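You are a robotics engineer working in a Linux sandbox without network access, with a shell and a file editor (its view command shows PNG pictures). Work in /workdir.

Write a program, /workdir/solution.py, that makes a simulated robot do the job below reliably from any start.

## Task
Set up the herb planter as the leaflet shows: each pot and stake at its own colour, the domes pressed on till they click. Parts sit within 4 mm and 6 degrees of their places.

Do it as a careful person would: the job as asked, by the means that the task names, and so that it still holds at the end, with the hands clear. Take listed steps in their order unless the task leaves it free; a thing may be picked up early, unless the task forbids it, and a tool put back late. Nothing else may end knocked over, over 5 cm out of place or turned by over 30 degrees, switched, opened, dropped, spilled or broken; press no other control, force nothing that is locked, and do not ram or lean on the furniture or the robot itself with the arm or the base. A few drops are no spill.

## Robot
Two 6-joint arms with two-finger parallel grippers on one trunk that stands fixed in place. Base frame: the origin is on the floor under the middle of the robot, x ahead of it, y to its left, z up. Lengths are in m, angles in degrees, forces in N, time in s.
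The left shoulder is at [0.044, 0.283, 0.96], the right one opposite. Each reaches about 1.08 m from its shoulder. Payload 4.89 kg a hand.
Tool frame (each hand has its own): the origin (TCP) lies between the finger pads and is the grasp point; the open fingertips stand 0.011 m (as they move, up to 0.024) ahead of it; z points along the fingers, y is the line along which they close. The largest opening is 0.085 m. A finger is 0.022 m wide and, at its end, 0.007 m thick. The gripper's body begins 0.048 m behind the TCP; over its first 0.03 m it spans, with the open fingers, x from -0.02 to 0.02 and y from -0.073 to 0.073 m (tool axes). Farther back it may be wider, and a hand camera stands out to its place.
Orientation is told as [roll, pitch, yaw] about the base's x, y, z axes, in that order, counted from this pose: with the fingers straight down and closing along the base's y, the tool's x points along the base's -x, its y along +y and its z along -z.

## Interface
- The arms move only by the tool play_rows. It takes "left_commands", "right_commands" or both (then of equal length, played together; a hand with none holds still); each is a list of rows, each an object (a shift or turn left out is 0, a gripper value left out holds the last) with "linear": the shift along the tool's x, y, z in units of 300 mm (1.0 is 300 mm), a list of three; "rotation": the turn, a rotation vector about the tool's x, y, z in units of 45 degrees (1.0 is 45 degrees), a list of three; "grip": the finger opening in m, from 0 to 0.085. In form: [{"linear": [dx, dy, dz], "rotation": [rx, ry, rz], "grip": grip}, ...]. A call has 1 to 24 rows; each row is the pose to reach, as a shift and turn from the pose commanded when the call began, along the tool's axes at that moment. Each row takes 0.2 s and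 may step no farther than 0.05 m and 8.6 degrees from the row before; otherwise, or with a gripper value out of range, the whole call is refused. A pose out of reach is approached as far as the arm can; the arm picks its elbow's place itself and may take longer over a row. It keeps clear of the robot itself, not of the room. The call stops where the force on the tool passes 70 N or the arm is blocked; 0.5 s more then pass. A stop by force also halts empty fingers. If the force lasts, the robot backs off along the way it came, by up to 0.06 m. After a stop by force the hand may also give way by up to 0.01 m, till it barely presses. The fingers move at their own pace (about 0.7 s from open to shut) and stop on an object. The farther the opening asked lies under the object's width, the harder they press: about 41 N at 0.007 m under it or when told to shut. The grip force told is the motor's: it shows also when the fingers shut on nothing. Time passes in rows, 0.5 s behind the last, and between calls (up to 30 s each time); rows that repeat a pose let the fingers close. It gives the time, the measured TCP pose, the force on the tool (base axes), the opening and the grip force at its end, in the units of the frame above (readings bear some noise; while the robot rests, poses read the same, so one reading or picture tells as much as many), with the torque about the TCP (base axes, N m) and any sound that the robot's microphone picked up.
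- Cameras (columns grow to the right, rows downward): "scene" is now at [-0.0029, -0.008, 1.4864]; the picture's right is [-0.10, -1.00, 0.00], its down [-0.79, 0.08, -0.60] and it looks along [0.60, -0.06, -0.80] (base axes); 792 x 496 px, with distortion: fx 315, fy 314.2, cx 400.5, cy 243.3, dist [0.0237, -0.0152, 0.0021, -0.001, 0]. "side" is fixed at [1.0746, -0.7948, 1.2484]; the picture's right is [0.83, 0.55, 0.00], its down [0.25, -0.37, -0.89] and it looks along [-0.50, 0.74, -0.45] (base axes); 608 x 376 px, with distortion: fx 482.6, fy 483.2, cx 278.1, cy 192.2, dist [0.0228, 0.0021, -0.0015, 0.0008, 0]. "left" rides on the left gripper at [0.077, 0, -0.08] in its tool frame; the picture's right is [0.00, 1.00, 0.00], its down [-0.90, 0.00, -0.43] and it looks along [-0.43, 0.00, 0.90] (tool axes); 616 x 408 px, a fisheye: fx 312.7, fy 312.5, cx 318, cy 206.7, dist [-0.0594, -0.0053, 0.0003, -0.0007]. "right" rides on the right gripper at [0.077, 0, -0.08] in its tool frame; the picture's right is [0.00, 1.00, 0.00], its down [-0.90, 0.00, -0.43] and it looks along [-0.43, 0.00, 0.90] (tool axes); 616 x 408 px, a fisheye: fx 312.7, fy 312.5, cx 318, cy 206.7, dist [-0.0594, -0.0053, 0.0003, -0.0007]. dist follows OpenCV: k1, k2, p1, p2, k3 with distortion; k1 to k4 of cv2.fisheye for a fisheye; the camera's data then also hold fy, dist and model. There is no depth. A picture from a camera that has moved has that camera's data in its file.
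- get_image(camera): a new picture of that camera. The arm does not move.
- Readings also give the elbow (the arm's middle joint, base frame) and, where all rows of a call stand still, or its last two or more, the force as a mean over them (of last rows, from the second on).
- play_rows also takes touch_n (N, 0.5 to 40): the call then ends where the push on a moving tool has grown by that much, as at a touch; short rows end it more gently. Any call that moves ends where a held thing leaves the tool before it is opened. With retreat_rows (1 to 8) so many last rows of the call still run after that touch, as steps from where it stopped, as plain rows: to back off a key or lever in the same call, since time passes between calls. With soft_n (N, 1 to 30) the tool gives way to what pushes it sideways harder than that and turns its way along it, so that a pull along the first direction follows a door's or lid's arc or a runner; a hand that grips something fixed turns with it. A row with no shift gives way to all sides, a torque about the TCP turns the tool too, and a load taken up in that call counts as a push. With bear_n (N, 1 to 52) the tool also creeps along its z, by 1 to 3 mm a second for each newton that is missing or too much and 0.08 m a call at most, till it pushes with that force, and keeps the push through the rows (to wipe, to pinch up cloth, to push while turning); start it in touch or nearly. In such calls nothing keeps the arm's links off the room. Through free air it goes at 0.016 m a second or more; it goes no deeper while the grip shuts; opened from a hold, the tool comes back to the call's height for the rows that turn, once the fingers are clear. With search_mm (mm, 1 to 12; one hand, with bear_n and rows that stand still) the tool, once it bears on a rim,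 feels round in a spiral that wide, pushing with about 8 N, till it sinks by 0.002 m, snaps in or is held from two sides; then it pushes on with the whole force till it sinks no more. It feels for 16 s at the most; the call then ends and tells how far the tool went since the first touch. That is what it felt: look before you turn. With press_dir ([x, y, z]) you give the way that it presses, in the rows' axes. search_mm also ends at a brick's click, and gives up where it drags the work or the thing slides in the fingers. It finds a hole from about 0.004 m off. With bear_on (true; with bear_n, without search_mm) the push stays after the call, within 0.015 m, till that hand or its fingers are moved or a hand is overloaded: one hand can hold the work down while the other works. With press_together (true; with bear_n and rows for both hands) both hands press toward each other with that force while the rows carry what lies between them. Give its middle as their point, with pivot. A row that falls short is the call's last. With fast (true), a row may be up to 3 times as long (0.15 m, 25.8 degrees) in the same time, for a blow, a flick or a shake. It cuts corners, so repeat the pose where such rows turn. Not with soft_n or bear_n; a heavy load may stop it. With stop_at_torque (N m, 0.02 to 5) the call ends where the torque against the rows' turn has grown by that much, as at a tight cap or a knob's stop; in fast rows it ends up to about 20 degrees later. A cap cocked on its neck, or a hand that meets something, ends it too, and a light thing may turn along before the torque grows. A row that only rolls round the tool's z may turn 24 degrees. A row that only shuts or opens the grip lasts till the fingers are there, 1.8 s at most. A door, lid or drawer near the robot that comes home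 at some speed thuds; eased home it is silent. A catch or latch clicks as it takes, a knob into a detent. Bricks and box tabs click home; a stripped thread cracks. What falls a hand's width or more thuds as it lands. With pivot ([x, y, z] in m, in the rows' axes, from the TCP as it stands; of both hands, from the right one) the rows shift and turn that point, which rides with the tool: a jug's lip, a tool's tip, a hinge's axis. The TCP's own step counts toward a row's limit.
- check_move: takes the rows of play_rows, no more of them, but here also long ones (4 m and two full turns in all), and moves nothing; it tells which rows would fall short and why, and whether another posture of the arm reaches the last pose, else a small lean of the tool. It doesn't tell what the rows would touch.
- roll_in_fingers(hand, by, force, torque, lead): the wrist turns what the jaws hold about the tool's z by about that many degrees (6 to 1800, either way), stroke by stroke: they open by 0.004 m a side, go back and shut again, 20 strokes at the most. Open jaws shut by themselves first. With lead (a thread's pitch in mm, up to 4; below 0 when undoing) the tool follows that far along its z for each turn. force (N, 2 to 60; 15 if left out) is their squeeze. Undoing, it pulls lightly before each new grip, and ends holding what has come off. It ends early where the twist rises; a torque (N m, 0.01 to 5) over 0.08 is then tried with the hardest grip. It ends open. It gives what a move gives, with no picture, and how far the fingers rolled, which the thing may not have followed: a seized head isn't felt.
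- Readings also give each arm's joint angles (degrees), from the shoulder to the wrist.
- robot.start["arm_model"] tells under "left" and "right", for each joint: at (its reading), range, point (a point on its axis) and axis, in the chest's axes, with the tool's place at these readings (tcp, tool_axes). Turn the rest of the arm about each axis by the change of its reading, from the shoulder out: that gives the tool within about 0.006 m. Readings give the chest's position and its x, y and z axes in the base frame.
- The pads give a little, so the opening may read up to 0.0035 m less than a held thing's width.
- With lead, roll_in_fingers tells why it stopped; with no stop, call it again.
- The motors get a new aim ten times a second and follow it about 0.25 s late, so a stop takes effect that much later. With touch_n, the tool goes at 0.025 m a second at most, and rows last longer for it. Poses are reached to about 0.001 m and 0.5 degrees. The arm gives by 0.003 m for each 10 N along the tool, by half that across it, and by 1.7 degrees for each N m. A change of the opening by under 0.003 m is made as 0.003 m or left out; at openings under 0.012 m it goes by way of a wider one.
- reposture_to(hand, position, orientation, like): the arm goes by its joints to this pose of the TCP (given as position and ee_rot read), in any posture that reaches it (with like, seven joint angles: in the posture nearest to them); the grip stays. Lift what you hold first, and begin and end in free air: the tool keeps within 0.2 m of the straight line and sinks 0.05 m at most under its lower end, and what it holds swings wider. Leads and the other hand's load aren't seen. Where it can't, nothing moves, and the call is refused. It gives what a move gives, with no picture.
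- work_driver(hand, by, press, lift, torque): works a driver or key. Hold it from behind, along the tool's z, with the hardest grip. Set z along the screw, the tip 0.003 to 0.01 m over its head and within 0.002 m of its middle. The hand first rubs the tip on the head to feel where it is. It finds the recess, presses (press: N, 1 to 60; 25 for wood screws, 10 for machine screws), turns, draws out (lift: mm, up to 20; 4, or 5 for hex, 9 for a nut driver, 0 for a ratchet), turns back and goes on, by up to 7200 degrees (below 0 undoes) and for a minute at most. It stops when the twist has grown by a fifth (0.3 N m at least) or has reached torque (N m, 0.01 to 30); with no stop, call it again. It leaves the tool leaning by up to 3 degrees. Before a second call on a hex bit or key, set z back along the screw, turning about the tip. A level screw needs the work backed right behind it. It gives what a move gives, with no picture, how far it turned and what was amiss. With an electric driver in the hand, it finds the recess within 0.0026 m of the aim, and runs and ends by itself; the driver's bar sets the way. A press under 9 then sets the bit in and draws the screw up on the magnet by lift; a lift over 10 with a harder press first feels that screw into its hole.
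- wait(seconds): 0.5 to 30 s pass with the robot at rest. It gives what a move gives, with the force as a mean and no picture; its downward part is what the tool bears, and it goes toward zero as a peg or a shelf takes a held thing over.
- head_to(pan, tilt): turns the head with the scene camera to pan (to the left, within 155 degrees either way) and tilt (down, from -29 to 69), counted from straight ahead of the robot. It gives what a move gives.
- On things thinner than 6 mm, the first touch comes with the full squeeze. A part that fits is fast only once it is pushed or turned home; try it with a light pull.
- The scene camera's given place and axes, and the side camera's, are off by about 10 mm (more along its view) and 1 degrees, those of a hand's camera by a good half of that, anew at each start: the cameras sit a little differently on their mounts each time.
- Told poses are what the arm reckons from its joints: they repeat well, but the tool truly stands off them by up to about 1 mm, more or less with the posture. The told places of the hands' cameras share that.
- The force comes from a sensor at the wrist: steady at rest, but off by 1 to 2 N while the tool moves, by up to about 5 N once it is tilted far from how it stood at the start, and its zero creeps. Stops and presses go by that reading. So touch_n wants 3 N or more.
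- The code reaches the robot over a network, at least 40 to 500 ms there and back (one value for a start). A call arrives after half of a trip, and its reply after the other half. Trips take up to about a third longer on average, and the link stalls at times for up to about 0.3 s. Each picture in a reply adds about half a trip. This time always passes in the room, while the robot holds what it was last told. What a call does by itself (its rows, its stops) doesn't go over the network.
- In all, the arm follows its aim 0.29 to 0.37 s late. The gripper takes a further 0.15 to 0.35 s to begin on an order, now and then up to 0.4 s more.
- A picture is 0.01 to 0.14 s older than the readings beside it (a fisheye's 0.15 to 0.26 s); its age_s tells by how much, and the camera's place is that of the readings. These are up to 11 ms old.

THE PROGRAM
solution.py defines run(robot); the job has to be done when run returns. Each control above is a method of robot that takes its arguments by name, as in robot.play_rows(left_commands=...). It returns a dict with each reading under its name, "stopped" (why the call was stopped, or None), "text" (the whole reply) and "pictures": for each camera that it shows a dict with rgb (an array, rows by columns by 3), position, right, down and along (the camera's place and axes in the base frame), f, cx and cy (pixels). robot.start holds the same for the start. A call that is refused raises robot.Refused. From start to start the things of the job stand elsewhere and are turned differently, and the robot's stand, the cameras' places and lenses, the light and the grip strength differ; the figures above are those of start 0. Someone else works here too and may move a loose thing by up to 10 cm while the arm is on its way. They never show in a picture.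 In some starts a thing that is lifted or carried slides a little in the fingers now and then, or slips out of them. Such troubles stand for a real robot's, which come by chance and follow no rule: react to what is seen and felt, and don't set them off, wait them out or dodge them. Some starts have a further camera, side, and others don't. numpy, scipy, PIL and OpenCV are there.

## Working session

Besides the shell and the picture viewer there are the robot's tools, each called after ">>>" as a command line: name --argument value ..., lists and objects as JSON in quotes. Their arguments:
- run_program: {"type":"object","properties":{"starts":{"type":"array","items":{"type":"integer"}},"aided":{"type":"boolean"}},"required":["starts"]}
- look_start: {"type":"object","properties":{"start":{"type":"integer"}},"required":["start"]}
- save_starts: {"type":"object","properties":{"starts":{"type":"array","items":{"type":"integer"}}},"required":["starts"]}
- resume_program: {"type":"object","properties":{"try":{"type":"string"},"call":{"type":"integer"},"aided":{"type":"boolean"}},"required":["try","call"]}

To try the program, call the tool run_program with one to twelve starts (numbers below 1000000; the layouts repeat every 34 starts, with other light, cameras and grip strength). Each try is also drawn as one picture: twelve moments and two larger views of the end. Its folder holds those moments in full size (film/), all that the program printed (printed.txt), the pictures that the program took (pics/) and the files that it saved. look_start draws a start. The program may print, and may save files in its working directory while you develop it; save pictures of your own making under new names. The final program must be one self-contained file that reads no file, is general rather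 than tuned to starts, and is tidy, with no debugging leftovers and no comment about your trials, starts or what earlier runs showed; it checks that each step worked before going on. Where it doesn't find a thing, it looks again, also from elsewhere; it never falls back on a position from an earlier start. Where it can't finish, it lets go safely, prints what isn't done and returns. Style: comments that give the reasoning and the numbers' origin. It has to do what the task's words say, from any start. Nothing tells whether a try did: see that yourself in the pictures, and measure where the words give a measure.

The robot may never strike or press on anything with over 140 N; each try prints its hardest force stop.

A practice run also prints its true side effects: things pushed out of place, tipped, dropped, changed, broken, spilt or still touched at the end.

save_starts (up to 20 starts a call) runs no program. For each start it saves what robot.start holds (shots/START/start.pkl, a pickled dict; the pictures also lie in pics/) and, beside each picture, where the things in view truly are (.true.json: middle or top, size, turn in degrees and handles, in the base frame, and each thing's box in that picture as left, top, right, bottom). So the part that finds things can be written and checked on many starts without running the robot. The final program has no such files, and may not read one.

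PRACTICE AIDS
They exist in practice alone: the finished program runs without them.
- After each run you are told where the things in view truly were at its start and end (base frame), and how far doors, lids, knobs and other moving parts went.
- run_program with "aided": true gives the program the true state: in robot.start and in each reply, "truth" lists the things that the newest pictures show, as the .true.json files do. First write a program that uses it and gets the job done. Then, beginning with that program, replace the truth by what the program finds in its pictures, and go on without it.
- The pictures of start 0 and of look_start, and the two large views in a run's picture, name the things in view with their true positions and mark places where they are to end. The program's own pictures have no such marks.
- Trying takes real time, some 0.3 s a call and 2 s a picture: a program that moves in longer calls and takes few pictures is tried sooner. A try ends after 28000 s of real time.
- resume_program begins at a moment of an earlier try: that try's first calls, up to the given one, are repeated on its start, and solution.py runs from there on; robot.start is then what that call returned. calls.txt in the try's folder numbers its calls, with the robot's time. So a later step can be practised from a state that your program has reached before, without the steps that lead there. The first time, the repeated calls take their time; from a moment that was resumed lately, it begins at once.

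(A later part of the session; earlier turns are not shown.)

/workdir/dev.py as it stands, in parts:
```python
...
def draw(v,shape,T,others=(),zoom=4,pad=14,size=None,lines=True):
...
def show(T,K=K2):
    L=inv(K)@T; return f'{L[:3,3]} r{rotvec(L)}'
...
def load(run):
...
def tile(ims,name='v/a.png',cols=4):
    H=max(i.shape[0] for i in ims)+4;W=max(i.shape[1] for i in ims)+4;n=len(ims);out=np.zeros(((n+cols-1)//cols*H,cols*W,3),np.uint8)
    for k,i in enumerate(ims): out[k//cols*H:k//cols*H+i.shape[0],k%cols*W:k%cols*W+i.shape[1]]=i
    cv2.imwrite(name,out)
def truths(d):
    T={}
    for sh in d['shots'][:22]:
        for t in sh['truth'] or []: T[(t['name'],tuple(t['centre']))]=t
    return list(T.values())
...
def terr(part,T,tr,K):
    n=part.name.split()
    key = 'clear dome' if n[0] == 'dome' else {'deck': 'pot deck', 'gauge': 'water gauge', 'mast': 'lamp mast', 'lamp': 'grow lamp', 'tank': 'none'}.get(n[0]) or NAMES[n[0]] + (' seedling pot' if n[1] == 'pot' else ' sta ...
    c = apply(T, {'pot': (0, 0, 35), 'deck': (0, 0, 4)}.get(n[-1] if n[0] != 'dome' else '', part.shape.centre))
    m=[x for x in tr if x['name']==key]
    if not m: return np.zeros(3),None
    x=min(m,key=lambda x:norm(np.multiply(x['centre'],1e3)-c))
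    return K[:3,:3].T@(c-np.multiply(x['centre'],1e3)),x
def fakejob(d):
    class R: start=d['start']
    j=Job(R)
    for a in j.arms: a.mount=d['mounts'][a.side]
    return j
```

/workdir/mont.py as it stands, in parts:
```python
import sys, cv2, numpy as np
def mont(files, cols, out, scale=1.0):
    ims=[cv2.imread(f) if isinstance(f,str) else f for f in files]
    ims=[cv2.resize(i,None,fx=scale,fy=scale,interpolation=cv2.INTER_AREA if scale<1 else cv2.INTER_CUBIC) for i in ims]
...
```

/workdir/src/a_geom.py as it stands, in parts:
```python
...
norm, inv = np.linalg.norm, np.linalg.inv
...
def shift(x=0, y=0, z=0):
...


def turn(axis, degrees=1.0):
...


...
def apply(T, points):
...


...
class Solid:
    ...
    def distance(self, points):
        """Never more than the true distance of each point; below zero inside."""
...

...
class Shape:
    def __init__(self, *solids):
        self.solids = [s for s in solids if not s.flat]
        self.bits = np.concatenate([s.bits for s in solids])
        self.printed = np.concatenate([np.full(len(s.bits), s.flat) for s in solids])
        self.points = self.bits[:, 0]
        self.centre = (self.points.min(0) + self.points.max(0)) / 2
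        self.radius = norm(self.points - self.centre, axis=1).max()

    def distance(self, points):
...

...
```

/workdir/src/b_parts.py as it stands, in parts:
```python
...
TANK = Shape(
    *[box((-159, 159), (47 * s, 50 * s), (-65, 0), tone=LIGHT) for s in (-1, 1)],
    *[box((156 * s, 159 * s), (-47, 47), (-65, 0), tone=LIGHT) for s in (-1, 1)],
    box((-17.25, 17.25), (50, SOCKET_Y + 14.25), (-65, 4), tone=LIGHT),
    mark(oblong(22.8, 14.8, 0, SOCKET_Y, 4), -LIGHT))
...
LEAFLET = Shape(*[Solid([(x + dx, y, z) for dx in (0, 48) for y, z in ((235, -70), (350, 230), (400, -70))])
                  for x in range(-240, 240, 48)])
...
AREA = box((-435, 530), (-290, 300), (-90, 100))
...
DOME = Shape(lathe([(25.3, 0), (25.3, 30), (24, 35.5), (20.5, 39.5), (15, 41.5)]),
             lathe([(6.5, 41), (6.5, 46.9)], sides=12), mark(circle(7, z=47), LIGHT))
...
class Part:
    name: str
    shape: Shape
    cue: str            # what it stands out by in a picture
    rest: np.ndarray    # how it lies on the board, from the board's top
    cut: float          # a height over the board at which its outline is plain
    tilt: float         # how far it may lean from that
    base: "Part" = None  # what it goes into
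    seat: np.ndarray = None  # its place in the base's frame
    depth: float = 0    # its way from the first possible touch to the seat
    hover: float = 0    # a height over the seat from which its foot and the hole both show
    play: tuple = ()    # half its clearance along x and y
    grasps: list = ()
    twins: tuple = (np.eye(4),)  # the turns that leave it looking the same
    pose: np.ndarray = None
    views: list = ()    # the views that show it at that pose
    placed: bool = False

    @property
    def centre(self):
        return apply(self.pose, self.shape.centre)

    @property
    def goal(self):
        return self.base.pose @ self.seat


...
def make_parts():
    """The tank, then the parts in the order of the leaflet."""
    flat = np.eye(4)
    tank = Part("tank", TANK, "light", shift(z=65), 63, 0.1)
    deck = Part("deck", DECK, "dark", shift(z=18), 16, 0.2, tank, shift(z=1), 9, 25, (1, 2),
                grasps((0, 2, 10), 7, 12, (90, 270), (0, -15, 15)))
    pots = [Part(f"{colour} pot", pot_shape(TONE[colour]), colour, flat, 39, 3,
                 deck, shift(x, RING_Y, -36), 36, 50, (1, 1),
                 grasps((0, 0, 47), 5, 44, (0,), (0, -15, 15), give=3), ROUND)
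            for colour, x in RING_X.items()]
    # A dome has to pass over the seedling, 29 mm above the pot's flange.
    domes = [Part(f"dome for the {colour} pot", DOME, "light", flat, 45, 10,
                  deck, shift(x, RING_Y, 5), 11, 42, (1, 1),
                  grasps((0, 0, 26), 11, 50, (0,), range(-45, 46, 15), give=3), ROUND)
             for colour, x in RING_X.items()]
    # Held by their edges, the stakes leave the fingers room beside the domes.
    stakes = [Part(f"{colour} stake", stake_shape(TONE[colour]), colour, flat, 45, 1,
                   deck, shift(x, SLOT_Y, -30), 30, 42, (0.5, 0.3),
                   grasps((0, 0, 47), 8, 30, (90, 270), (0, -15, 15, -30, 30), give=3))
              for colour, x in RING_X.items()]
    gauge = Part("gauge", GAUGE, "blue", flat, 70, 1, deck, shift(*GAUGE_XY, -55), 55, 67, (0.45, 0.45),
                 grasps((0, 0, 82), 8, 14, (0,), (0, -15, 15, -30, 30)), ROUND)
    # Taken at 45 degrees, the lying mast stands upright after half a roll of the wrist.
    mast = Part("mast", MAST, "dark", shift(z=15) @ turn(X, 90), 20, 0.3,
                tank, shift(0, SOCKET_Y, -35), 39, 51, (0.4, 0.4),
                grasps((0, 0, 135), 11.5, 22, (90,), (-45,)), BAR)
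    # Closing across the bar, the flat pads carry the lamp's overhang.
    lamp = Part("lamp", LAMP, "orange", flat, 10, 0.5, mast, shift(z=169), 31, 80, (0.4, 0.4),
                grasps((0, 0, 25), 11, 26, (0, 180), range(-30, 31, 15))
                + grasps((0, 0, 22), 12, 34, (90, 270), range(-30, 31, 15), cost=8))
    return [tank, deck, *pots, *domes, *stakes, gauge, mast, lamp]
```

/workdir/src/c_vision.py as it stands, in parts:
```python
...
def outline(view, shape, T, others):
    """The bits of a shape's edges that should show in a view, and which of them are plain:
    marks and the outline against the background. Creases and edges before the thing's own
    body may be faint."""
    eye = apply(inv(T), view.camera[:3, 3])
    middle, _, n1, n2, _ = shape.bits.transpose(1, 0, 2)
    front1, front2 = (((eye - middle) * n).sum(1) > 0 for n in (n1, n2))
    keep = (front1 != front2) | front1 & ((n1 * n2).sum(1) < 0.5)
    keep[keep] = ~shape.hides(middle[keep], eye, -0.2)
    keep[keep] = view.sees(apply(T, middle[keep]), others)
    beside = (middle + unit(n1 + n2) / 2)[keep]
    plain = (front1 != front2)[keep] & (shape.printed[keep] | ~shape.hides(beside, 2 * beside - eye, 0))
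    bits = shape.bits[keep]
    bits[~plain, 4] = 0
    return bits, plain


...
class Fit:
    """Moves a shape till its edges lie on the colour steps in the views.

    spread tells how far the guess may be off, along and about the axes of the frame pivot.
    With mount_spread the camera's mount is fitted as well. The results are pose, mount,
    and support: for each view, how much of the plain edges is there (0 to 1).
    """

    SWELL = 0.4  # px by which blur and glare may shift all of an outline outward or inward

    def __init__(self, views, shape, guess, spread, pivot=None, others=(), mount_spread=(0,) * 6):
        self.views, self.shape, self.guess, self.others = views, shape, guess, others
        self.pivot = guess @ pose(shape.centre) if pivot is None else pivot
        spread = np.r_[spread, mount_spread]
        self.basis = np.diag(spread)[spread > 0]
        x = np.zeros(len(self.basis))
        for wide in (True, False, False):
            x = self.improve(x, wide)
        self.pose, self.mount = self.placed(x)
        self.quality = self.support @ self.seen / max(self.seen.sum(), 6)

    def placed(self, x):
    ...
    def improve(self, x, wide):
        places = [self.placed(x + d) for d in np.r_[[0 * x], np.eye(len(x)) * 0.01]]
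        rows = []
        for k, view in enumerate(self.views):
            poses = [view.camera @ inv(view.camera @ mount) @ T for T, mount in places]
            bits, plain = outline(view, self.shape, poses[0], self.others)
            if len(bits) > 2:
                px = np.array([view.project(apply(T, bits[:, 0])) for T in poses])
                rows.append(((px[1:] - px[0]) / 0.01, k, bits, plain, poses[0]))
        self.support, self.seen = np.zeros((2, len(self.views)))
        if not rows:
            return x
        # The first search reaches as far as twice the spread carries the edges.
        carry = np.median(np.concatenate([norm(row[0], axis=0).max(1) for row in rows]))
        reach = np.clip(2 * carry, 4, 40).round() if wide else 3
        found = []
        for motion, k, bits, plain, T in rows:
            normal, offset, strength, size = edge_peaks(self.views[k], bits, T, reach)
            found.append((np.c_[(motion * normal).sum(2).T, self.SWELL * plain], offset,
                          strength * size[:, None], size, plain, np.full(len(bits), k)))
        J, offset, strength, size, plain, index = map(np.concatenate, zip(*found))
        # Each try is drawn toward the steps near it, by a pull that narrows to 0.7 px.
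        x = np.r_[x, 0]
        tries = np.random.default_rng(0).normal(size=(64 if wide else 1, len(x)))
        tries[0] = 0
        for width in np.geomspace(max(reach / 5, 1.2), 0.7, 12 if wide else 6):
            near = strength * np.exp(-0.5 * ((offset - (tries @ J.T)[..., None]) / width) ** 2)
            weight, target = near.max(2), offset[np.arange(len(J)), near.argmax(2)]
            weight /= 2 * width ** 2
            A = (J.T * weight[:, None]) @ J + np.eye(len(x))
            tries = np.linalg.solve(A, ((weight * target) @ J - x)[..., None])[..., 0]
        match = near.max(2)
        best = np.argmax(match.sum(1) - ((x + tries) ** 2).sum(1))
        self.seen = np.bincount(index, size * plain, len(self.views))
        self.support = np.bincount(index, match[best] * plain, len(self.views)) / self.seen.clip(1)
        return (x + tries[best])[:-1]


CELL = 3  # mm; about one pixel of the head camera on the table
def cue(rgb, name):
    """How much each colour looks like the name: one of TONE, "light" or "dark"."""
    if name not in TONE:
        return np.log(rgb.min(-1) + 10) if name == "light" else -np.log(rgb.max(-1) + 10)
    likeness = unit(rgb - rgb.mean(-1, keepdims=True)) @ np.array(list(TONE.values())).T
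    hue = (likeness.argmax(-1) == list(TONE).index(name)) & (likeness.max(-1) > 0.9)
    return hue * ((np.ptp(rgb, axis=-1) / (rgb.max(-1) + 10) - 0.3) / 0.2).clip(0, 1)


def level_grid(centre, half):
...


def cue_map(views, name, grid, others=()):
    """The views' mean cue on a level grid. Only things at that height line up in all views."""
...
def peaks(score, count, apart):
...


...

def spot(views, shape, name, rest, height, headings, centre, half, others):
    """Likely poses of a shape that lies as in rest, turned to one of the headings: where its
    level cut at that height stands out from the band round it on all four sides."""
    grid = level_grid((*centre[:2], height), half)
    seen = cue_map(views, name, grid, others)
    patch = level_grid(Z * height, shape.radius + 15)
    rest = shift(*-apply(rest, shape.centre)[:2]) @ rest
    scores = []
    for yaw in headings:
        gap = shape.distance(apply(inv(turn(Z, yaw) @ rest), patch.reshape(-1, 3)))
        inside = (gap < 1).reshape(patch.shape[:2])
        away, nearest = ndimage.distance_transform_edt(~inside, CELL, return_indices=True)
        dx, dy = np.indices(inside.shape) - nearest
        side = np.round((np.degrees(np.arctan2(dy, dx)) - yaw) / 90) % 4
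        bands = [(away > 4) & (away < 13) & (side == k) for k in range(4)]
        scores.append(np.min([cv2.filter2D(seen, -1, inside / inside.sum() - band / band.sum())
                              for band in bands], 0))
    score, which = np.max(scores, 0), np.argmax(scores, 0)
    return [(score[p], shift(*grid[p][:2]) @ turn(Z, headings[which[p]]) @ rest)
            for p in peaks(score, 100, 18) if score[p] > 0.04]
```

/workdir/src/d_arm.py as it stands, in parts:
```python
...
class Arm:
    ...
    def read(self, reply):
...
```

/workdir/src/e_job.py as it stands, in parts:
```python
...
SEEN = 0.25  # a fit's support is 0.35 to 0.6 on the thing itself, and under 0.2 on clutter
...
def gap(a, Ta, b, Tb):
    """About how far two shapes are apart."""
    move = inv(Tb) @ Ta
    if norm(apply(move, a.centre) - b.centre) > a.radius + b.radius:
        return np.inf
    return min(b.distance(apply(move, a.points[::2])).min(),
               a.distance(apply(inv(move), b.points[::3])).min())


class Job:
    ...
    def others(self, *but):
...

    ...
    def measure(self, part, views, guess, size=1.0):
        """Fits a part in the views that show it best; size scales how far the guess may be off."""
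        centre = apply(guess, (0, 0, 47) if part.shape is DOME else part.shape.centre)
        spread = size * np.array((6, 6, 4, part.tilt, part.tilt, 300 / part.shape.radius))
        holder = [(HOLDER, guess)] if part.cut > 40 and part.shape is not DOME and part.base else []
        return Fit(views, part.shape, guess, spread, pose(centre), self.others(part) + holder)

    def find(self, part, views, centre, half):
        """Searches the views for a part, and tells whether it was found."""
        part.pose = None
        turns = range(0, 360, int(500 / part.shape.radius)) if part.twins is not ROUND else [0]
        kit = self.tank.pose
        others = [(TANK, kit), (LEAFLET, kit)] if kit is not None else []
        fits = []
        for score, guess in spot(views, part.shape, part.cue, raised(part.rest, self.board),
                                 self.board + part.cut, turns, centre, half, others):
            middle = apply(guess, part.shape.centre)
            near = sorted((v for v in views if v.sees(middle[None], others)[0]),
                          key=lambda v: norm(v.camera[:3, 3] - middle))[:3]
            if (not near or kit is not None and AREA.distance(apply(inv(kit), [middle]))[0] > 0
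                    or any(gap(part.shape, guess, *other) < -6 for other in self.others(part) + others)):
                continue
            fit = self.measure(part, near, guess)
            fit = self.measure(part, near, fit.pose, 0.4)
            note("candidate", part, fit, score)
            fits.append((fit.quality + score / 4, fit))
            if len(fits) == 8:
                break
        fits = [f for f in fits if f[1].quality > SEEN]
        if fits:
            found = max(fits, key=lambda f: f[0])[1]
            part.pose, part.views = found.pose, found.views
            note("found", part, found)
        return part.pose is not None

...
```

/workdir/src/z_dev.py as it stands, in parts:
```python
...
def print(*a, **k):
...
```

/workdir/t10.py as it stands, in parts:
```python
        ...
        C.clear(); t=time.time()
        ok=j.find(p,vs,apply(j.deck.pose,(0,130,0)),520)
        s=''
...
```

```bash
cd /workdir && python3 - <<'EOF'
def sub(p,a,b,n=1):
    s=open(p).read(); assert s.count(a)>=1,(p,a); open(p,'w').write(s.replace(a,b))
p='src/c_vision.py'
sub(p,'''    """The bits of a shape's edges that should show in a view, and which of them are plain:
    marks and the outline against the background. Creases and edges before the thing's own
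    body may be faint."""''','''    """The bits of a shape's edges that should show in a view, and their kinds: 2 for marks,
    1 for the outline against the background, and 0 for creases and edges before the thing's
    own body, which may be faint."""''')
sub(p,"    return bits, plain\n","    return bits, plain * (1 + shape.printed[keep])\n")
sub(p,'''    and support: for each view, how much of the plain edges is there (0 to 1).''','''    quality (how much of the outline and the marks is there, 0 to 1) and support (the same
    for each view).''')
sub(p,'''        self.quality = self.support @ self.seen / max(self.seen.sum(), 6)
''','')
sub(p,"bits, plain = outline(view","bits, kind = outline(view")
sub(p,"k, bits, plain, poses[0]))","k, bits, kind, poses[0]))")
sub(p,"        self.support, self.seen = np.zeros((2, len(self.views)))\n","        self.quality, self.support = 0, np.zeros(len(self.views))\n")
sub(p,"for motion, k, bits, plain, T in rows","for motion, k, bits, kind, T in rows")
sub(p,"self.SWELL * plain], offset,","self.SWELL * (kind > 0)], offset,")
sub(p,"size, plain, np.full","size, kind, np.full")
sub(p,"size, plain, index = map","size, kind, index = map")
sub(p,'''        self.seen = np.bincount(index, size * plain, len(self.views))
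        self.support = np.bincount(index, match[best] * plain, len(self.views)) / self.seen.clip(1)
''','''
        def rate(chosen):
            """Outline and marks both have to be there; a few bits prove nothing."""
            groups = [chosen & (kind == k) for k in (1, 2)]
            shares = [match[best, g].sum() / size[g].sum() for g in groups if size[g].sum() > 3]
            return np.prod(shares) ** (1 / len(shares)) if shares else 0

        self.quality = rate(index >= 0)
        self.support = np.array([rate(index == k) for k in range(len(self.views))])
''')
sub(p,'''else -np.log(rgb.max(-1) + 10)''','''else -np.log(rgb[..., 1:].mean(-1) + 10)''')
s=open(p).read()
a=s.index('def spot(')
s=s[:a]+'''def spot(views, shape, name, rest, heights, headings, centre, half, others):
    """Likely poses of a shape that lies as in rest, turned to one of the headings: where its
    level cut stands out from the band round it on all four sides. Seen aslant, an upright
    thing smears out to opposite sides at its lowest and highest cut; what is left is its own."""
    grids = [level_grid((*centre[:2], height), half) for height in heights]
    seen = np.min([cue_map(views, name, grid, others) for grid in grids], 0)
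    patch = level_grid(Z * np.mean(heights), shape.radius + 15)
    rest = shift(*-apply(rest, shape.centre)[:2]) @ rest
    scores = []
    for yaw in headings:
        gap = shape.distance(apply(inv(turn(Z, yaw) @ rest), patch.reshape(-1, 3)))
        inside = ndimage.binary_fill_holes((gap < 1.5).reshape(patch.shape[:2]))
        away, nearest = ndimage.distance_transform_edt(~inside, CELL, return_indices=True)
        dx, dy = np.indices(inside.shape) - nearest
        side = np.round((np.degrees(np.arctan2(dy, dx)) - yaw) / 90) % 4
        bands = [(away > 4) & (away < 13) & (side == k) for k in range(4)]
        scores.append(np.min([cv2.filter2D(seen, -1, inside / inside.sum() - band / band.sum())
                              for band in bands], 0))
    score, which = np.max(scores, 0), np.argmax(scores, 0)
    return [(score[p], shift(*grids[0][p][:2]) @ turn(Z, headings[which[p]]) @ rest)
            for p in peaks(score, 200, 18) if score[p] > 0.05]


'''
open(p,'w').write(s)
p='src/b_parts.py'
sub(p,"    cut: float          # a height over the board at which its outline is plain","    cuts: tuple         # heights over the board at which its outline is plain")
sub(p,"shift(z=65), 63, 0.1","shift(z=65), (63,), 0.1")
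sub(p,"shift(z=18), 16, 0.2","shift(z=18), (16,), 0.2")
sub(p,"flat, 39, 3,","flat, (39,), 3,")
sub(p,"flat, 45, 10,","flat, (45,), 10,")
sub(p,"colour, flat, 45, 1,","colour, flat, (34, 53), 1,")
sub(p,"flat, 70, 1,","flat, (40, 86), 1,")
sub(p,"turn(X, 90), 20, 0.3","turn(X, 90), (21,), 0.3")
sub(p,"flat, 10, 0.5","flat, (10,), 0.5")
p='src/e_job.py'
sub(p,"if part.cut > 40 and part.shape is not DOME and part.base else []","if len(part.cuts) > 1 else []")
sub(p,"self.board + part.cut,","np.add(self.board, part.cuts),")
sub(p,'''            if (not near or kit is not None and AREA.distance(apply(inv(kit), [middle]))[0] > 0
                    or any(gap(part.shape, guess, *other) < -6 for other in self.others(part) + others)):
                continue
''','''            if not near or not self.free(part, guess, 7):
                continue
''')
sub(p,'''            fits.append((fit.quality + score / 4, fit))
            if len(fits) == 8:
                break
        fits = [f for f in fits if f[1].quality > SEEN]
''','''            fits.append((fit.quality + score / 4, fit))
            if len(fits) == 16:
                break
        fits = [f for f in fits if f[1].quality > SEEN and self.free(part, f[1].pose, 2.5)]
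''')
sub(p,'''    def find(self''','''    def free(self, part, T, slack):
        """Whether a part could lie there: by the kit, and not within something else."""
        things, kit = self.others(part), self.tank.pose
        if kit is not None:
            things.append((LEAFLET, kit))
            if AREA.distance(apply(inv(kit) @ T, [part.shape.centre]))[0] > 0:
                return False
        return all(gap(part.shape, T, *thing) > -slack for thing in things)

    def find(self''')
sub(p,'''    return min(b.distance(apply(move, a.points[::2])).min(),''','''    return min(b.distance(apply(move, np.r_[a.points[::2], a.cores])).min(),''')
sub('src/a_geom.py','''        self.centre = (self''','''        self.cores = np.array([s.bits[:, 0].mean(0) for s in self.solids])
        self.centre = (self''')
EOF
(python3 t10.py 015_start2 016_start0 016_start11 > v/o1.txt 2>&1 &  python3 t10.py 016_start29 016_start31 > v/o2.txt 2>&1; wait); cat v/o1.txt v/o2.txt | grep -v "stake\|[wnde] pot  " | cut -c1-200;  cat v/o1.txt v/o2.txt | grep "stake\|^[gypr].* pot" | cut -c1-90
```

```text
== 015_start2
tank          *q0s34 *q2s32 *q11s27 *q5s26 *q2s25 *q4s25 *q0s25 *q5s25 *q4s25 *q1s25 *q3s25 *q6s25 *q0s23 *q9s23 *q0s23 *q6s23 14.5s
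he green pot [ 0.5  0.4 -0.1] t0/0 *q43s41 *q52s41 q20s41 *q46s40 q31s38 q16s36 *q45s36 q20s35 q25s30 q29s29 q20s29 q31s28 q22s28 q31s28 q11s26 q27s24 2.5s
e yellow pot [0.2 0.3 0.1] t0/0 *q43s41 q20s41 *q46s40 q31s38 q16s36 *q45s36 q20s35 q25s30 q29s29 q20s29 q31s28 q22s28 q31s28 q11s26 q27s24 q10s24 2.8s
e purple pot [0.8 0.5 0.5] t1/0 *q43s41 q20s41 q31s38 q16s36 *q45s36 q20s35 q25s30 q29s29 q20s29 q31s28 q22s28 q31s28 q11s26 q27s24 q10s24 q25s21 2.8s
 the red pot [0.9 0.7 0.0] t0/0 *q43s41 q20s41 q31s38 q16s36 q20s35 q25s30 q29s29 q20s29 q31s28 q22s28 q31s28 q11s26 q27s24 q10s24 q25s21 q19s21 2.8s
gauge        [-0.5 -0.5  0.7] t0/0 *q63s83 q2s26 q8s14 q4s10 q3s7 q4s6 q2s5 1.6s
mast         [-232.0  156.6  -14.8] t90/90 q4s55 q4s38 q15s37 q3s32 q3s30 q32s30 q11s30 q13s29 q12s29 q7s26 q17s21 q19s20 q18s19 q50s18 q15s18 q12s17 5.6s
lamp         [ 0.4  0.3 -0.3] t1/0 *q58s84 q43s71 q13s40 q6s31 q36s29 q21s28 q10s24 q6s23 q2s16 q2s16 q0s15 q0s15 q0s15 q0s15 q0s15 q2s10 9.5s
== 016_start0
tank         [0.0 0.0 0.0] t0/None *q6s45 *q10s32 *q54s32 *q8s31 *q6s30 *q0s30 *q4s27 *q7s25 *q7s21 *q2s21 *q8s21 *q0s20 *q8s19 *q11s19 *q7s18 *q19s18 14.1s
he green pot [0.0 0.0 0.6] t0/0 q21s37 q16s30 q29s29 *q53s22 *q52s21 q29s21 q13s20 *q46s20 q15s18 *q55s18 q7s18 q8s15 q17s15 q22s14 q15s13 q18s12 2.5s
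e yellow pot [-0.1  0.9 -1.3] t1/0 q21s37 q16s30 q29s29 *q53s22 *q52s21 q29s21 q13s20 *q46s20 q15s18 q7s18 q8s15 q17s15 q22s14 q15s13 q18s12 q23s11 2.7s
e purple pot [0.0 0.1 0.4] t0/0 q21s37 q16s30 q29s29 *q52s21 q29s21 q13s20 *q46s20 q15s18 q7s18 q8s15 q17s15 q22s14 q15s13 q18s12 q23s11 q24s11 2.8s
 the red pot [0.1 0.1 0.4] t2/0 q21s37 q16s30 q29s29 q29s21 q13s20 *q46s20 q15s18 q7s18 q8s15 q17s15 q22s14 q15s13 q18s12 q23s11 q24s11 q5s11 2.9s
gauge        [-0.5 -0.4  0.2] t0/0 *q62s75 q9s21 q2s13 q4s6 q7s6 q4s5 1.6s
mast         [ 1.2  0.3 -2.1] t90/90 q33s49 *q72s31 q19s28 q24s20 q18s18 q16s14 q15s14 q29s13 q20s13 q21s13 q12s12 q16s12 q17s11 q22s11 q15s11 q17s11 5.5s
lamp         [-1.3 -0.2 -0.3] t1/0 *q62s86 q29s30 q36s29 q4s23 q3s10 q2s8 6.9s
== 016_start11
tank          *q9s34 *q8s32 *q11s29 *q11s29 *q7s28 *q10s27 *q0s26 *q5s26 *q7s25 *q8s25 *q6s24 *q5s24 *q8s22 *q11s22 *q1s22 *q8s22 13.6s
he green pot [ 1.3  1.6 -1.0] t4/0 q31s50 *q44s42 q19s39 q15s36 q22s35 q25s35 *q45s33 q26s32 q21s32 q26s31 *q39s31 q44s30 q18s28 q23s27 q27s27 q29s27 2.6s
e yellow pot [ 4.2  0.2 -2.3] t11/0 q31s50 q19s39 q15s36 q22s35 q25s35 *q45s33 q26s32 q21s32 q25s31 *q39s31 q44s30 q18s28 q23s27 q27s27 q29s27 q20s27 2.5s
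e purple pot [195.1 -22.1   5.2] t6/24 q31s50 q19s39 q15s36 q22s35 q25s35 q26s32 q21s32 q25s31 *q39s31 q44s30 q18s28 q23s27 q27s27 q29s27 q20s27 q24s27 2.6s
 the red pot [ 3.6  0.4 -1.3] t6/0 q31s50 q19s39 q15s36 q22s35 q25s35 q26s32 q21s32 q25s31 *q39s31 q18s28 q23s27 q27s27 q29s27 q20s27 q24s27 q19s24 2.1s
gauge        [ 0.3  1.1 -2.5] t0/0 *q55s65 q7s55 q9s49 q8s43 q7s40 q6s27 q7s16 q7s9 q3s8 1.9s
mast         [ 1.5  1.5 -3.9] t90/90 q15s37 q35s34 q22s30 q12s28 *q62s28 q14s27 q18s23 q23s23 q21s22 q16s21 q15s21 q16s21 q16s21 q25s21 q30s19 q19s18 5.1s
lamp         [-0.8  0.9 -2.5] t1/0 *q55s90 q38s67 q11s34 q19s29 q17s28 q2s27 q3s11 q2s11 q2s10 q1s10 q3s9 q1s8 q2s7 q0s7 q0s7 q3s7 9.5s
== 016_start29
tank          *q0s35 *q3s31 *q13s30 *q6s29 *q0s28 *q15s25 *q7s25 *q2s24 *q6s24 *q4s24 *q14s24 *q12s24 *q7s22 *q2s21 *q5s21 *q0s21 13.4s
he green pot [ 0.0 -0.5  0.5] t2/0 q31s50 q21s45 q31s40 q20s34 q32s33 q42s33 q35s33 q17s31 q31s27 q26s27 q28s26 *q55s25 q13s24 q27s24 q14s23 *q54s23 2.4s
e yellow pot [0.8 0.4 0.3] t0/0 q31s50 q21s45 q31s40 q20s34 q32s33 q42s33 q35s33 q17s31 q31s27 q26s27 q28s26 q13s24 q27s24 q14s23 *q54s23 q18s23 3.0s
e purple pot [344.8  41.8  -2.6] t4/0 q31s50 q21s45 q31s40 q20s34 q32s33 q42s33 q35s33 q17s31 q31s27 q26s27 q28s26 q13s24 q27s24 q14s23 q18s23 q19s22 2.5s
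 the red pot [-216.8  456.4    1.0] t4/0 q31s50 q21s45 q31s40 q20s34 q32s33 q17s31 q31s27 q26s27 q28s26 q13s24 q27s24 q14s23 q18s23 q19s22 q24s22 q15s20 2.8s
gauge        [-0.4 -0.0 -0.2] t0/0 *q67s81 q10s15 q3s12 q7s9 q7s8 q7s8 q5s6 q4s6 1.9s
mast         [-678.2 -319.8    0.2] t90/90 q6s51 q8s41 q32s37 q31s31 q6s30 q7s27 q11s24 q12s24 q11s24 q20s24 q21s20 q22s20 q22s20 q32s20 q21s20 q15s20 5.3s
lamp         [ 0.1  0.8 -0.1] t1/0 *q69s80 q49s70 q9s38 q14s35 q35s31 q14s31 q36s27 q8s27 q2s25 q5s18 q4s17 q6s16 q5s12 q2s10 q2s9 q1s9 10.5s
== 016_start31
tank          *q7s34 *q22s34 *q12s32 *q11s27 *q11s26 *q4s25 *q9s25 *q2s23 *q9s23 *q15s23 *q9s21 *q2s21 *q13s20 *q6s20 *q23s20 *q13s19 16.0s
he green pot [ 1.0 -0.2  1.1] t0/0 q20s43 q49s36 *q67s35 q14s35 *q47s34 q27s31 q31s31 q18s31 q25s30 q28s29 q8s28 q8s28 q30s28 q27s28 q27s26 q27s26 2.3s
e yellow pot [123.0 -31.2  14.8] t6/0 q20s43 q49s36 q14s35 *q47s34 q27s31 q31s31 q18s31 q25s30 q28s29 q8s28 q8s28 q30s28 q27s28 q27s26 q27s26 q24s25 2.4s
e purple pot [2.5 0.5 0.0] t5/0 q20s43 q14s35 *q47s34 q27s31 q31s31 q18s31 q25s30 q28s29 q8s28 q8s28 q30s28 q27s28 q27s26 q27s26 q24s25 q29s25 2.5s
 the red pot [-365.3  310.4    1.7] t7/0 q20s43 q14s35 q27s31 q31s31 q18s31 q25s30 q28s29 q8s28 q8s28 q30s28 q27s28 q27s26 q27s26 q24s25 q29s25 q14s25 2.3s
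gauge        [ 0.5  0.3 -1.2] t0/0 *q55s71 q7s52 q2s44 q2s42 q4s23 q7s16 q4s16 q6s16 q3s11 q6s7 q5s7 q4s7 2.2s
mast         [ 0.2 -0.1 -0.7] t90/90 *q72s39 q19s37 q26s36 q21s30 q24s27 q33s25 q16s25 q29s25 q33s25 q26s24 q20s24 q20s24 q27s23 q18s22 q20s22 q24s22 5.3s
lamp         [-0.1  0.7 -1.8] t1/0 *q57s81 q41s71 q14s36 q27s29 q31s29 q13s28 q3s24 q5s20 q2s11 q2s11 q2s9 q2s8 q1s8 q7s8 q1s8 q1s8 9.8s
green pot    [0.1 0.3 0.8] t1/0 *q38s37 q16s22 q6s5 q8s5 1.4s
yellow pot   [0.1 0.6 0.8] t3/0 *q62s42 q2s39 q30s38 q8s21 q9s17 q1s9 q7s8 q2s7 q2s5 q1s5 
purple pot   [-0.3  0.7  0.4] t1/0 q14s31 *q52s30 q8s11 q8s11 q4s11 q0s7 1.7s
red pot      [0.2 0.7 0.9] t2/0 *q49s46 q14s34 q1s23 q1s15 q7s10 q4s8 q0s7 q3s5 q8s5 q4s5 
green stake  [0.1 0.2 0.4] t0/0 q26s48 q9s40 q7s33 *q53s8 2.3s
yellow stake [ 0.3  0.4 -0.1] t0/0 *q65s71 q29s68 q12s64 q21s62 2.2s
purple stake [-0.7  0.2  1.3] t0/0 q10s63 q16s58 q7s52 q28s46 *q54s30 2.3s
red stake    [0.1 0.2 0.6] t0/0 q14s72 *q66s59 q9s58 q17s51 q12s30 q2s28 q18s6 q12s6 q20s6
green pot    [-1.6  0.0  1.5] t1/0 *q47s39 q18s23 q5s6 q8s6 1.5s
yellow pot   [-0.4  0.7 -0.2] t3/0 *q68s42 q41s37 q8s17 1.1s
purple pot   [-0.2  0.3  0.5] t1/0 *q59s32 q15s29 q9s10 q5s10 q9s10 1.7s
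red pot      [-0.3  0.0  0.5] t2/0 *q54s41 q13s32 q7s10 1.2s
green stake  [-1.2  0.0 -0.0] t0/0 q13s46 q6s42 q2s36 *q59s12 2.0s
yellow stake [-1.0  0.2 -0.4] t0/0 *q72s68 q31s67 q30s67 q9s64 q19s62 q28s8 q28s8 q22s8 q2
purple stake [-1.6 -0.5  0.6] t0/0 q10s59 q10s51 q13s41 q27s35 q24s33 *q60s31 2.9s
red stake    [-1.2  0.1  0.0] t0/0 q27s69 *q73s55 q7s54 q17s53 q10s29 2.6s
green pot    [ 0.1  0.3 -0.3] t2/0 *q52s48 q3s9 q4s8 q8s8 q3s8 q4s8 q2s8 q3s8 q8s8 q7s8 q3
yellow pot   [ 0.2  0.2 -0.7] t1/0 q19s57 *q74s48 q43s44 q2s11 q7s11 q9s11 q1s11 q8s11 q2s
purple pot   [-0.6  0.3  0.6] t0/0 q17s34 *q62s33 q6s16 q1s16 1.3s
red pot      [-1.7  0.5  2.0] t2/0 *q64s40 q8s11 q2s11 q6s11 q6s11 q7s11 q8s11 q7s11 q7s11
green stake  [-1.0 -0.5  0.3] t0/0 q3s65 q37s62 q31s51 q10s33 q1s20 q2s20 *q45s15 2.6s
yellow stake [-0.2  0.0 -1.5] t0/0 *q70s79 q17s78 q33s71 q23s65 q21s64 q14s64 q0s8 q9s6 q9
purple stake [-1.1 -0.9  0.6] t0/0 q28s61 q8s57 *q42s56 q17s53 2.1s
red stake    [ 0.3  1.1 -1.8] t0/0 q52s73 q11s57 *q51s57 q15s33 q14s8 q12s8 q13s8 q13s8 2.
green pot    [-0.5 -0.3  1.9] t2/0 *q49s35 q18s21 q10s7 1.2s
yellow pot   [-0.2  0.3  0.8] t4/0 *q66s43 q41s40 q13s38 q10s17 q15s16 q4s8 1.8s
purple pot   [-0.0  0.8  0.6] t1/0 *q58s31 q17s28 q9s12 1.2s
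red pot      [0.0 0.7 0.7] t3/0 *q56s33 q2s11 q8s10 q2s10 q2s10 q2s10 q2s10 q3s10 q3s10 q2
green stake  [ 0.4 -0.2  0.4] t0/0 q15s52 q9s37 q2s29 *q64s17 2.5s
yellow stake [ 0.5 -0.1  0.2] t0/0 *q75s72 q28s71 q8s69 q10s59 q22s8 q8s8 q10s8 q26s8 q26s
purple stake [-0.5 -0.0  1.0] t0/0 q10s55 q23s55 q31s48 q7s47 *q62s35 2.2s
red stake    [ 0.4 -0.2  0.4] t0/0 q9s65 q4s54 *q76s54 q16s49 q8s28 q30s11 q30s11 2.4s
green pot    [ 0.2  0.3 -0.3] t2/0 *q64s53 q1s12 q7s9 q2s9 q7s9 q7s9 q2s9 q2s9 q2s9 q7s9 q
yellow pot   [ 0.8  0.5 -1.0] t2/0 *q80s45 q49s39 q0s12 q2s12 q4s12 q0s12 q0s12 q1s12 q8s1
purple pot   [ 0.4 -0.3 -0.7] t2/0 q15s36 *q72s27 *q72s27 q5s16 q5s16 1.3s
red pot      [-0.5  0.7  1.1] t2/0 *q70s37 q8s13 q2s13 q6s13 q1s13 q7s13 q7s13 q0s13 q7s13
green stake  [ 0.0  0.3 -0.9] t0/0 q33s57 q11s53 q8s45 q7s32 q8s32 *q47s19 q3s19 q1s8 q3s8
yellow stake [ 0.2  0.3 -0.8] t0/0 q21s71 q41s69 *q75s69 q5s61 q31s12 q4s12 q32s12 q10s12 
purple stake [-0.3 -0.6  0.2] t0/0 q21s64 q35s60 *q50s58 q14s52 q17s49 2.1s
red stake    [ 0.1  0.5 -0.8] t0/0 q25s76 *q59s58 q22s58 q14s31 q12s8 2.3s
```

```bash
cd /workdir && python3 - <<'EOF'
def sub(p,a,b,n=1):
    s=open(p).read(); assert s.count(a)>=1,(p,a); open(p,'w').write(s.replace(a,b))
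sub('src/c_vision.py',"ndimage.binary_fill_holes((gap < 1.5).reshape(patch.shape[:2]))","(gap < 1.5).reshape(patch.shape[:2])")
sub('src/b_parts.py',"(34, 53)","(40, 50)")
EOF
cat > t11.py <<'EOF'
import dev,sys
from dev import *
np.set_printoptions(precision=1,floatmode='fixed')
ims=[];maps=[]
for run in ('015_start2','016_start0','016_start11','016_start29','016_start31'):
    d=load(run); vs=d['v'][range(16,22)]; j=fakejob(d); tr=truths(d); e=d['events'][1]; K=e['K']
    j.deck.pose=e['pose']; j.board=e['pose'][2,3]-18
    j.tank.pose=j.measure(j.tank,vs,K@shift(0,132,816)).pose
    C=[]
    dev.note=lambda what,part,*a: C.append(a) if what=='candidate' else 0
    p=j.parts[6]
    j.find(p,vs,j.tank.centre,520)
    F=sorted([c for c in C if norm(terr(p,c[0].pose,tr,K)[0])>10],key=lambda c:-c[0].quality)[:2]
    for f,sc in F:
        print(run,show(f.pose,K),f.quality,f.support,sc)
        for v in (f.views*2)[:2]: ims.append(draw(v,DOME,f.pose,size=150))
    g=level_grid((*j.tank.centre[:2],j.board+21),520)
    m=cue_map(vs,'dark',g,[(TANK,j.tank.pose)]); maps.append(cv2.cvtColor(((-m-3.8)*140).clip(0,255).astype(np.uint8),8))
tile(ims,cols=10); tile(maps,'v/b.png',cols=5)
mont(['v/a.png','v/b.png'],1,'v/a.png')
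EOF
python3 t11.py
```

```text
015_start2 [470.8  90.6 748.9] r[ 1.1  1.1 43.7] 0.2539876265407961 [0.2 0.2] 0.30011106
015_start2 [-49.3   6.3 751.4] r[ 4.5  1.7 45.5] 0.23837296501617683 [0.2 0.3 0.1] 0.22372171
016_start0 [-50.6   6.0 752.5] r[ 4.8  1.8 44.8] 0.28846554379806977 [0.3 0.4 0.3] 0.22392316
016_start0 [461.7  87.4 751.9] r[ 1.0  7.2 43.6] 0.27469658061022323 [0.3 0.3] 0.28943467
016_start11 [510.1 -73.6 749.1] r[ 6.8 -0.4 45.0] 0.3021117505431151 [0.3] 0.23734432
016_start11 [-44.0   5.5 750.2] r[ 0.5 -7.1 44.0] 0.29930821552051773 [0.3 0.3] 0.23194978
016_start29 [-48.1   5.8 750.4] r[ 2.8 -1.6 44.7] 0.3121010248137183 [0.3 0.4 0.2] 0.2719535
016_start29 [469.8  88.1 749.3] r[ 2.1  0.9 43.7] 0.2852620669364097 [0.3 0.3] 0.26020485
016_start31 [488.1 -96.0 748.6] r[-0.4  3.8 45.1] 0.36237072709196716 [0.4] 0.30234677
016_start31 [-379.6  -45.0  749.2] r[ 4.7  2.9 46.2] 0.31471402485907707 [0.3] 0.24197048
```

View /workdir/v/a.png

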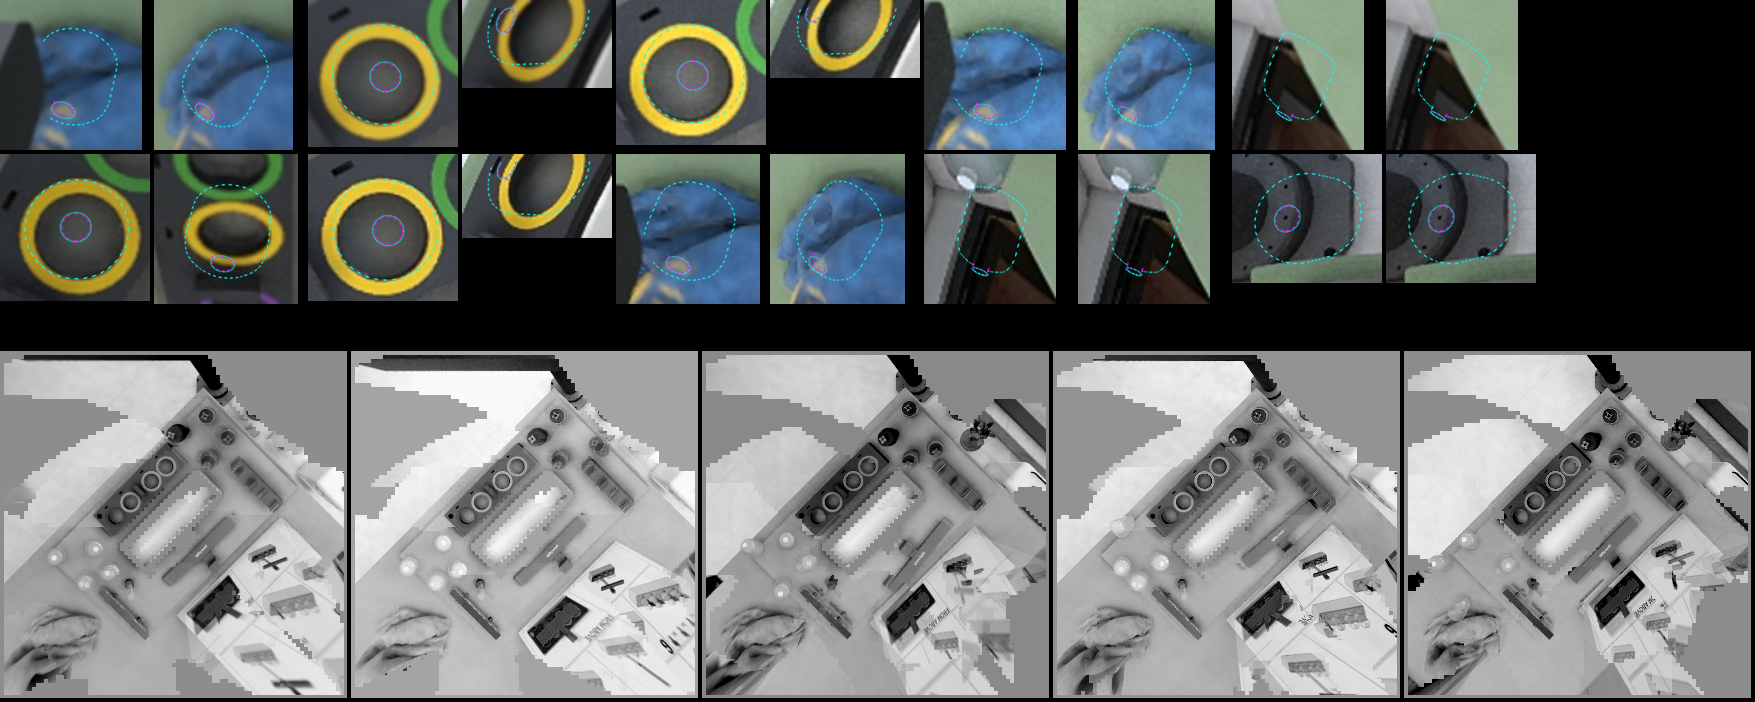

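```bash
cd /workdir && python3 - <<'EOF'
def sub(p,a,b,n=1):
    s=open(p).read(); assert s.count(a)>=1,(p,a); open(p,'w').write(s.replace(a,b))
sub('src/c_vision.py',"np.log(rgb.min(-1) + 10) if name","np.log(rgb.min(-1).clip(110)) if name")
sub('t10.py',"apply(j.deck.pose,(0,130,0)),520)","apply(j.deck.pose,(0,130,0)),520 if p.base else 330)")
EOF
(python3 t10.py 015_start2 016_start0 016_start11 > v/o1.txt 2>&1 &  python3 t10.py 016_start29 016_start31 > v/o2.txt 2>&1; wait); cat v/o1.txt v/o2.txt | grep -v "stake\|^[gypr].* pot\|^gauge\|^lamp\|^e [yp]" | cut -c1-170;  cat v/o1.txt v/o2.txt | grep "green stake\|^e [yp]" | cut -c1-90
```

```text
== 015_start2
tank         [0.0 0.0 0.0] t0/None *q56s20 *q9s11 *q2s10 *q2s10 *q9s9 *q7s9 *q11s8 *q2s8 *q14s8 *q7s8 *q8s8 *q1s8 *q1s8 *q1s8 *q9s8 *q5s8 11.1s
he green pot [ 0.5  0.4 -0.1] t0/0 *q52s44 *q43s44 *q48s42 *q44s38 q9s24 q12s20 q15s18 q13s16 q8s16 q20s16 q10s13 q19s12 q4s10 q6s10 q4s10 q5s10 2.6s
 the red pot [0.8 0.5 0.5] t1/0 *q44s38 q9s24 q12s20 q15s18 q13s16 q8s16 q20s16 q10s13 q19s12 q4s10 q6s10 q4s10 q5s10 q15s9 q16s8 q8s7 2.8s
mast         [-336.7  122.1   -8.4] t90/90 q15s36 q19s17 q23s16 q12s16 q10s14 q9s14 q7s14 q19s13 q16s13 q16s12 q12s12 q49s12 q11s12 q9s11 q13s11 q9s11 5.6s
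== 016_start0
tank         [0.0 0.0 0.0] t0/None *q54s20 *q3s12 *q3s11 *q0s11 *q13s11 *q8s11 *q6s11 *q11s10 *q4s10 *q6s10 *q16s10 *q0s10 *q7s10 *q7s10 *q10s10 *q1s9 10.7s
he green pot [0.0 0.0 0.6] t0/0 q16s31 *q53s23 *q52s22 *q46s21 *q55s18 q17s16 q29s16 q39s15 q15s15 q16s15 q8s15 q21s14 q6s13 q17s10 q6s9 q17s8 2.6s
 the red pot [0.1 0.1 0.4] t2/0 q16s31 *q46s21 q17s16 q29s16 q39s15 q15s15 q16s15 q8s15 q21s14 q6s13 q17s10 q6s9 q17s8 q5s8 q12s8 q18s8 2.5s
mast         [ 1.2  0.3 -2.1] t90/90 q33s49 *q72s31 q19s28 q24s20 q18s18 q16s14 q15s14 q29s13 q20s13 q21s13 q12s12 q16s12 q17s11 q22s11 q15s11 q17s11 5.2s
== 016_start11
tank         [0.0 0.0 0.0] t0/None *q57s18 *q8s10 *q0s10 *q4s8 *q1s8 *q14s8 *q4s8 *q1s8 *q6s8 *q1s8 *q1s8 *q2s8 *q8s8 *q3s8 *q6s7 *q6s7 11.9s
he green pot [ 1.3  1.6 -1.0] t4/0 *q44s45 *q45s35 *q42s33 q19s23 q15s20 q20s19 q22s16 q13s16 q19s16 q13s15 q7s12 q17s10 q11s8 q19s8 q7s8 q29s7 2.8s
 the red pot [165.5  17.7   2.9] t8/0 q19s23 q15s20 q20s19 q22s16 q13s16 q19s16 q13s15 q7s12 q17s10 q11s8 q19s8 q7s8 q29s7 q11s6 q13s6 q3s6 2.8s
mast         [ 1.5  1.5 -3.9] t90/90 q30s41 q44s37 q2s36 q15s35 q14s34 *q62s28 q18s22 q24s21 q12s16 q16s16 q16s15 q15s15 q33s15 q33s15 q15s14 q7s14 5.3s
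== 016_start29
tank         [0.0 0.0 0.0] t0/None *q55s19 *q11s11 *q0s10 *q8s10 *q13s9 *q0s9 *q5s9 *q3s9 *q7s9 *q9s9 *q1s9 *q3s9 *q8s9 *q19s8 *q10s8 *q8s8 11.2s
he green pot [ 0.4 -0.3  0.4] t0/0 *q55s26 *q54s24 q14s23 *q60s21 q18s20 q11s18 q16s15 q17s14 q11s11 q14s10 q19s9 q11s9 q8s9 q28s8 q10s8 q8s8 2.6s
 the red pot [0.8 0.4 0.3] t0/0 *q54s24 q14s23 q18s20 q11s18 q16s15 q17s14 q11s11 q14s10 q19s9 q11s9 q8s9 q28s8 q10s8 q8s8 q10s8 q26s8 2.7s
mast         [  1.6 -11.0  -1.5] t90/90 q18s37 q31s31 q22s19 q63s19 q29s17 q18s15 q13s14 q11s13 q13s13 q20s12 q11s12 q14s12 q55s12 q15s12 q10s11 q19s11 5.6s
== 016_start31
tank         [0.0 0.0 0.0] t0/None *q54s15 *q2s13 *q2s10 *q2s10 *q5s9 *q11s8 *q18s8 *q4s8 *q5s8 *q9s8 *q1s8 *q6s8 *q6s8 *q3s8 *q5s8 *q1s7 10.5s
he green pot [ 1.0 -0.2  1.1] t0/0 *q67s37 *q47s36 *q49s23 q20s19 q15s18 q10s16 q23s16 q15s13 q20s12 q32s12 q23s12 q13s10 q17s10 q15s9 q10s8 q16s8 2.9s
 the red pot [64.4 20.9  7.5] t10/180 q20s19 q15s18 q10s16 q23s16 q15s13 q20s12 q32s12 q23s12 q13s10 q17s10 q15s9 q10s8 q16s8 q13s7 q15s7 q19s7 3.1s
mast         [ 0.2 -0.1 -0.7] t90/90 *q72s39 q20s36 q22s33 q24s25 q35s21 q20s19 q17s18 q31s17 q20s16 q33s16 q23s15 q18s15 q14s15 q22s14 q20s14 q15s14 5.4s
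e yellow pot [0.2 0.3 0.0] t0/0 *q43s44 *q48s42 *q44s38 q9s24 q12s20 q15s18 q13s16 q8s16 q
e purple pot [0.9 0.7 0.0] t0/0 *q43s44 *q44s38 q9s24 q12s20 q15s18 q13s16 q8s16 q20s16 q1
green stake  [0.1 0.2 0.4] t0/0 q26s56 q6s41 q9s38 *q53s19 q2s5 2.4s
e yellow pot [-0.1  0.9 -1.3] t1/0 q16s31 *q53s23 *q52s22 *q46s21 q17s16 q29s16 q39s15 q15
e purple pot [0.0 0.1 0.4] t0/0 q16s31 *q52s22 *q46s21 q17s16 q29s16 q39s15 q15s15 q16s15 
green stake  [-1.2  0.0 -0.0] t0/0 q27s57 q9s44 q8s41 *q59s26 2.0s
e yellow pot [ 4.2  0.2 -2.3] t11/0 *q45s35 *q42s33 q19s23 q15s20 q20s19 q22s16 q13s16 q19
e purple pot [ 1.7  0.8 -0.5] t4/0 *q42s33 q19s23 q15s20 q20s19 q22s16 q13s16 q19s16 q13s1
green stake  [-1.0 -0.5  0.3] t0/0 q37s73 q3s66 q17s53 q14s45 q4s25 q3s22 *q45s17 2.0s
e yellow pot [ 0.0 -0.5  0.5] t2/0 *q55s26 *q54s24 q14s23 q18s20 q11s18 q16s15 q17s14 q11s
e purple pot [ 0.5 -0.1 -0.2] t18/18 *q54s24 q14s23 q18s20 q11s18 q16s15 q17s14 q11s11 q14
green stake  [ 0.4 -0.2  0.4] t0/0 q24s55 q9s39 q11s35 *q64s34 q5s6 2.2s
e yellow pot [ 1.5 -0.3  0.2] t4/0 *q47s36 *q49s23 q20s19 q15s18 q10s16 q23s16 q15s13 q20s
e purple pot [-2.1  2.4  6.6] t5/0 *q49s23 q20s19 q15s18 q10s16 q23s16 q15s13 q20s12 q32s1
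green stake  [ 0.0  0.3 -0.9] t0/0 q33s67 q11s53 q8s51 q5s36 q3s27 q3s20 *q47s18 q1s5 2.4s
```

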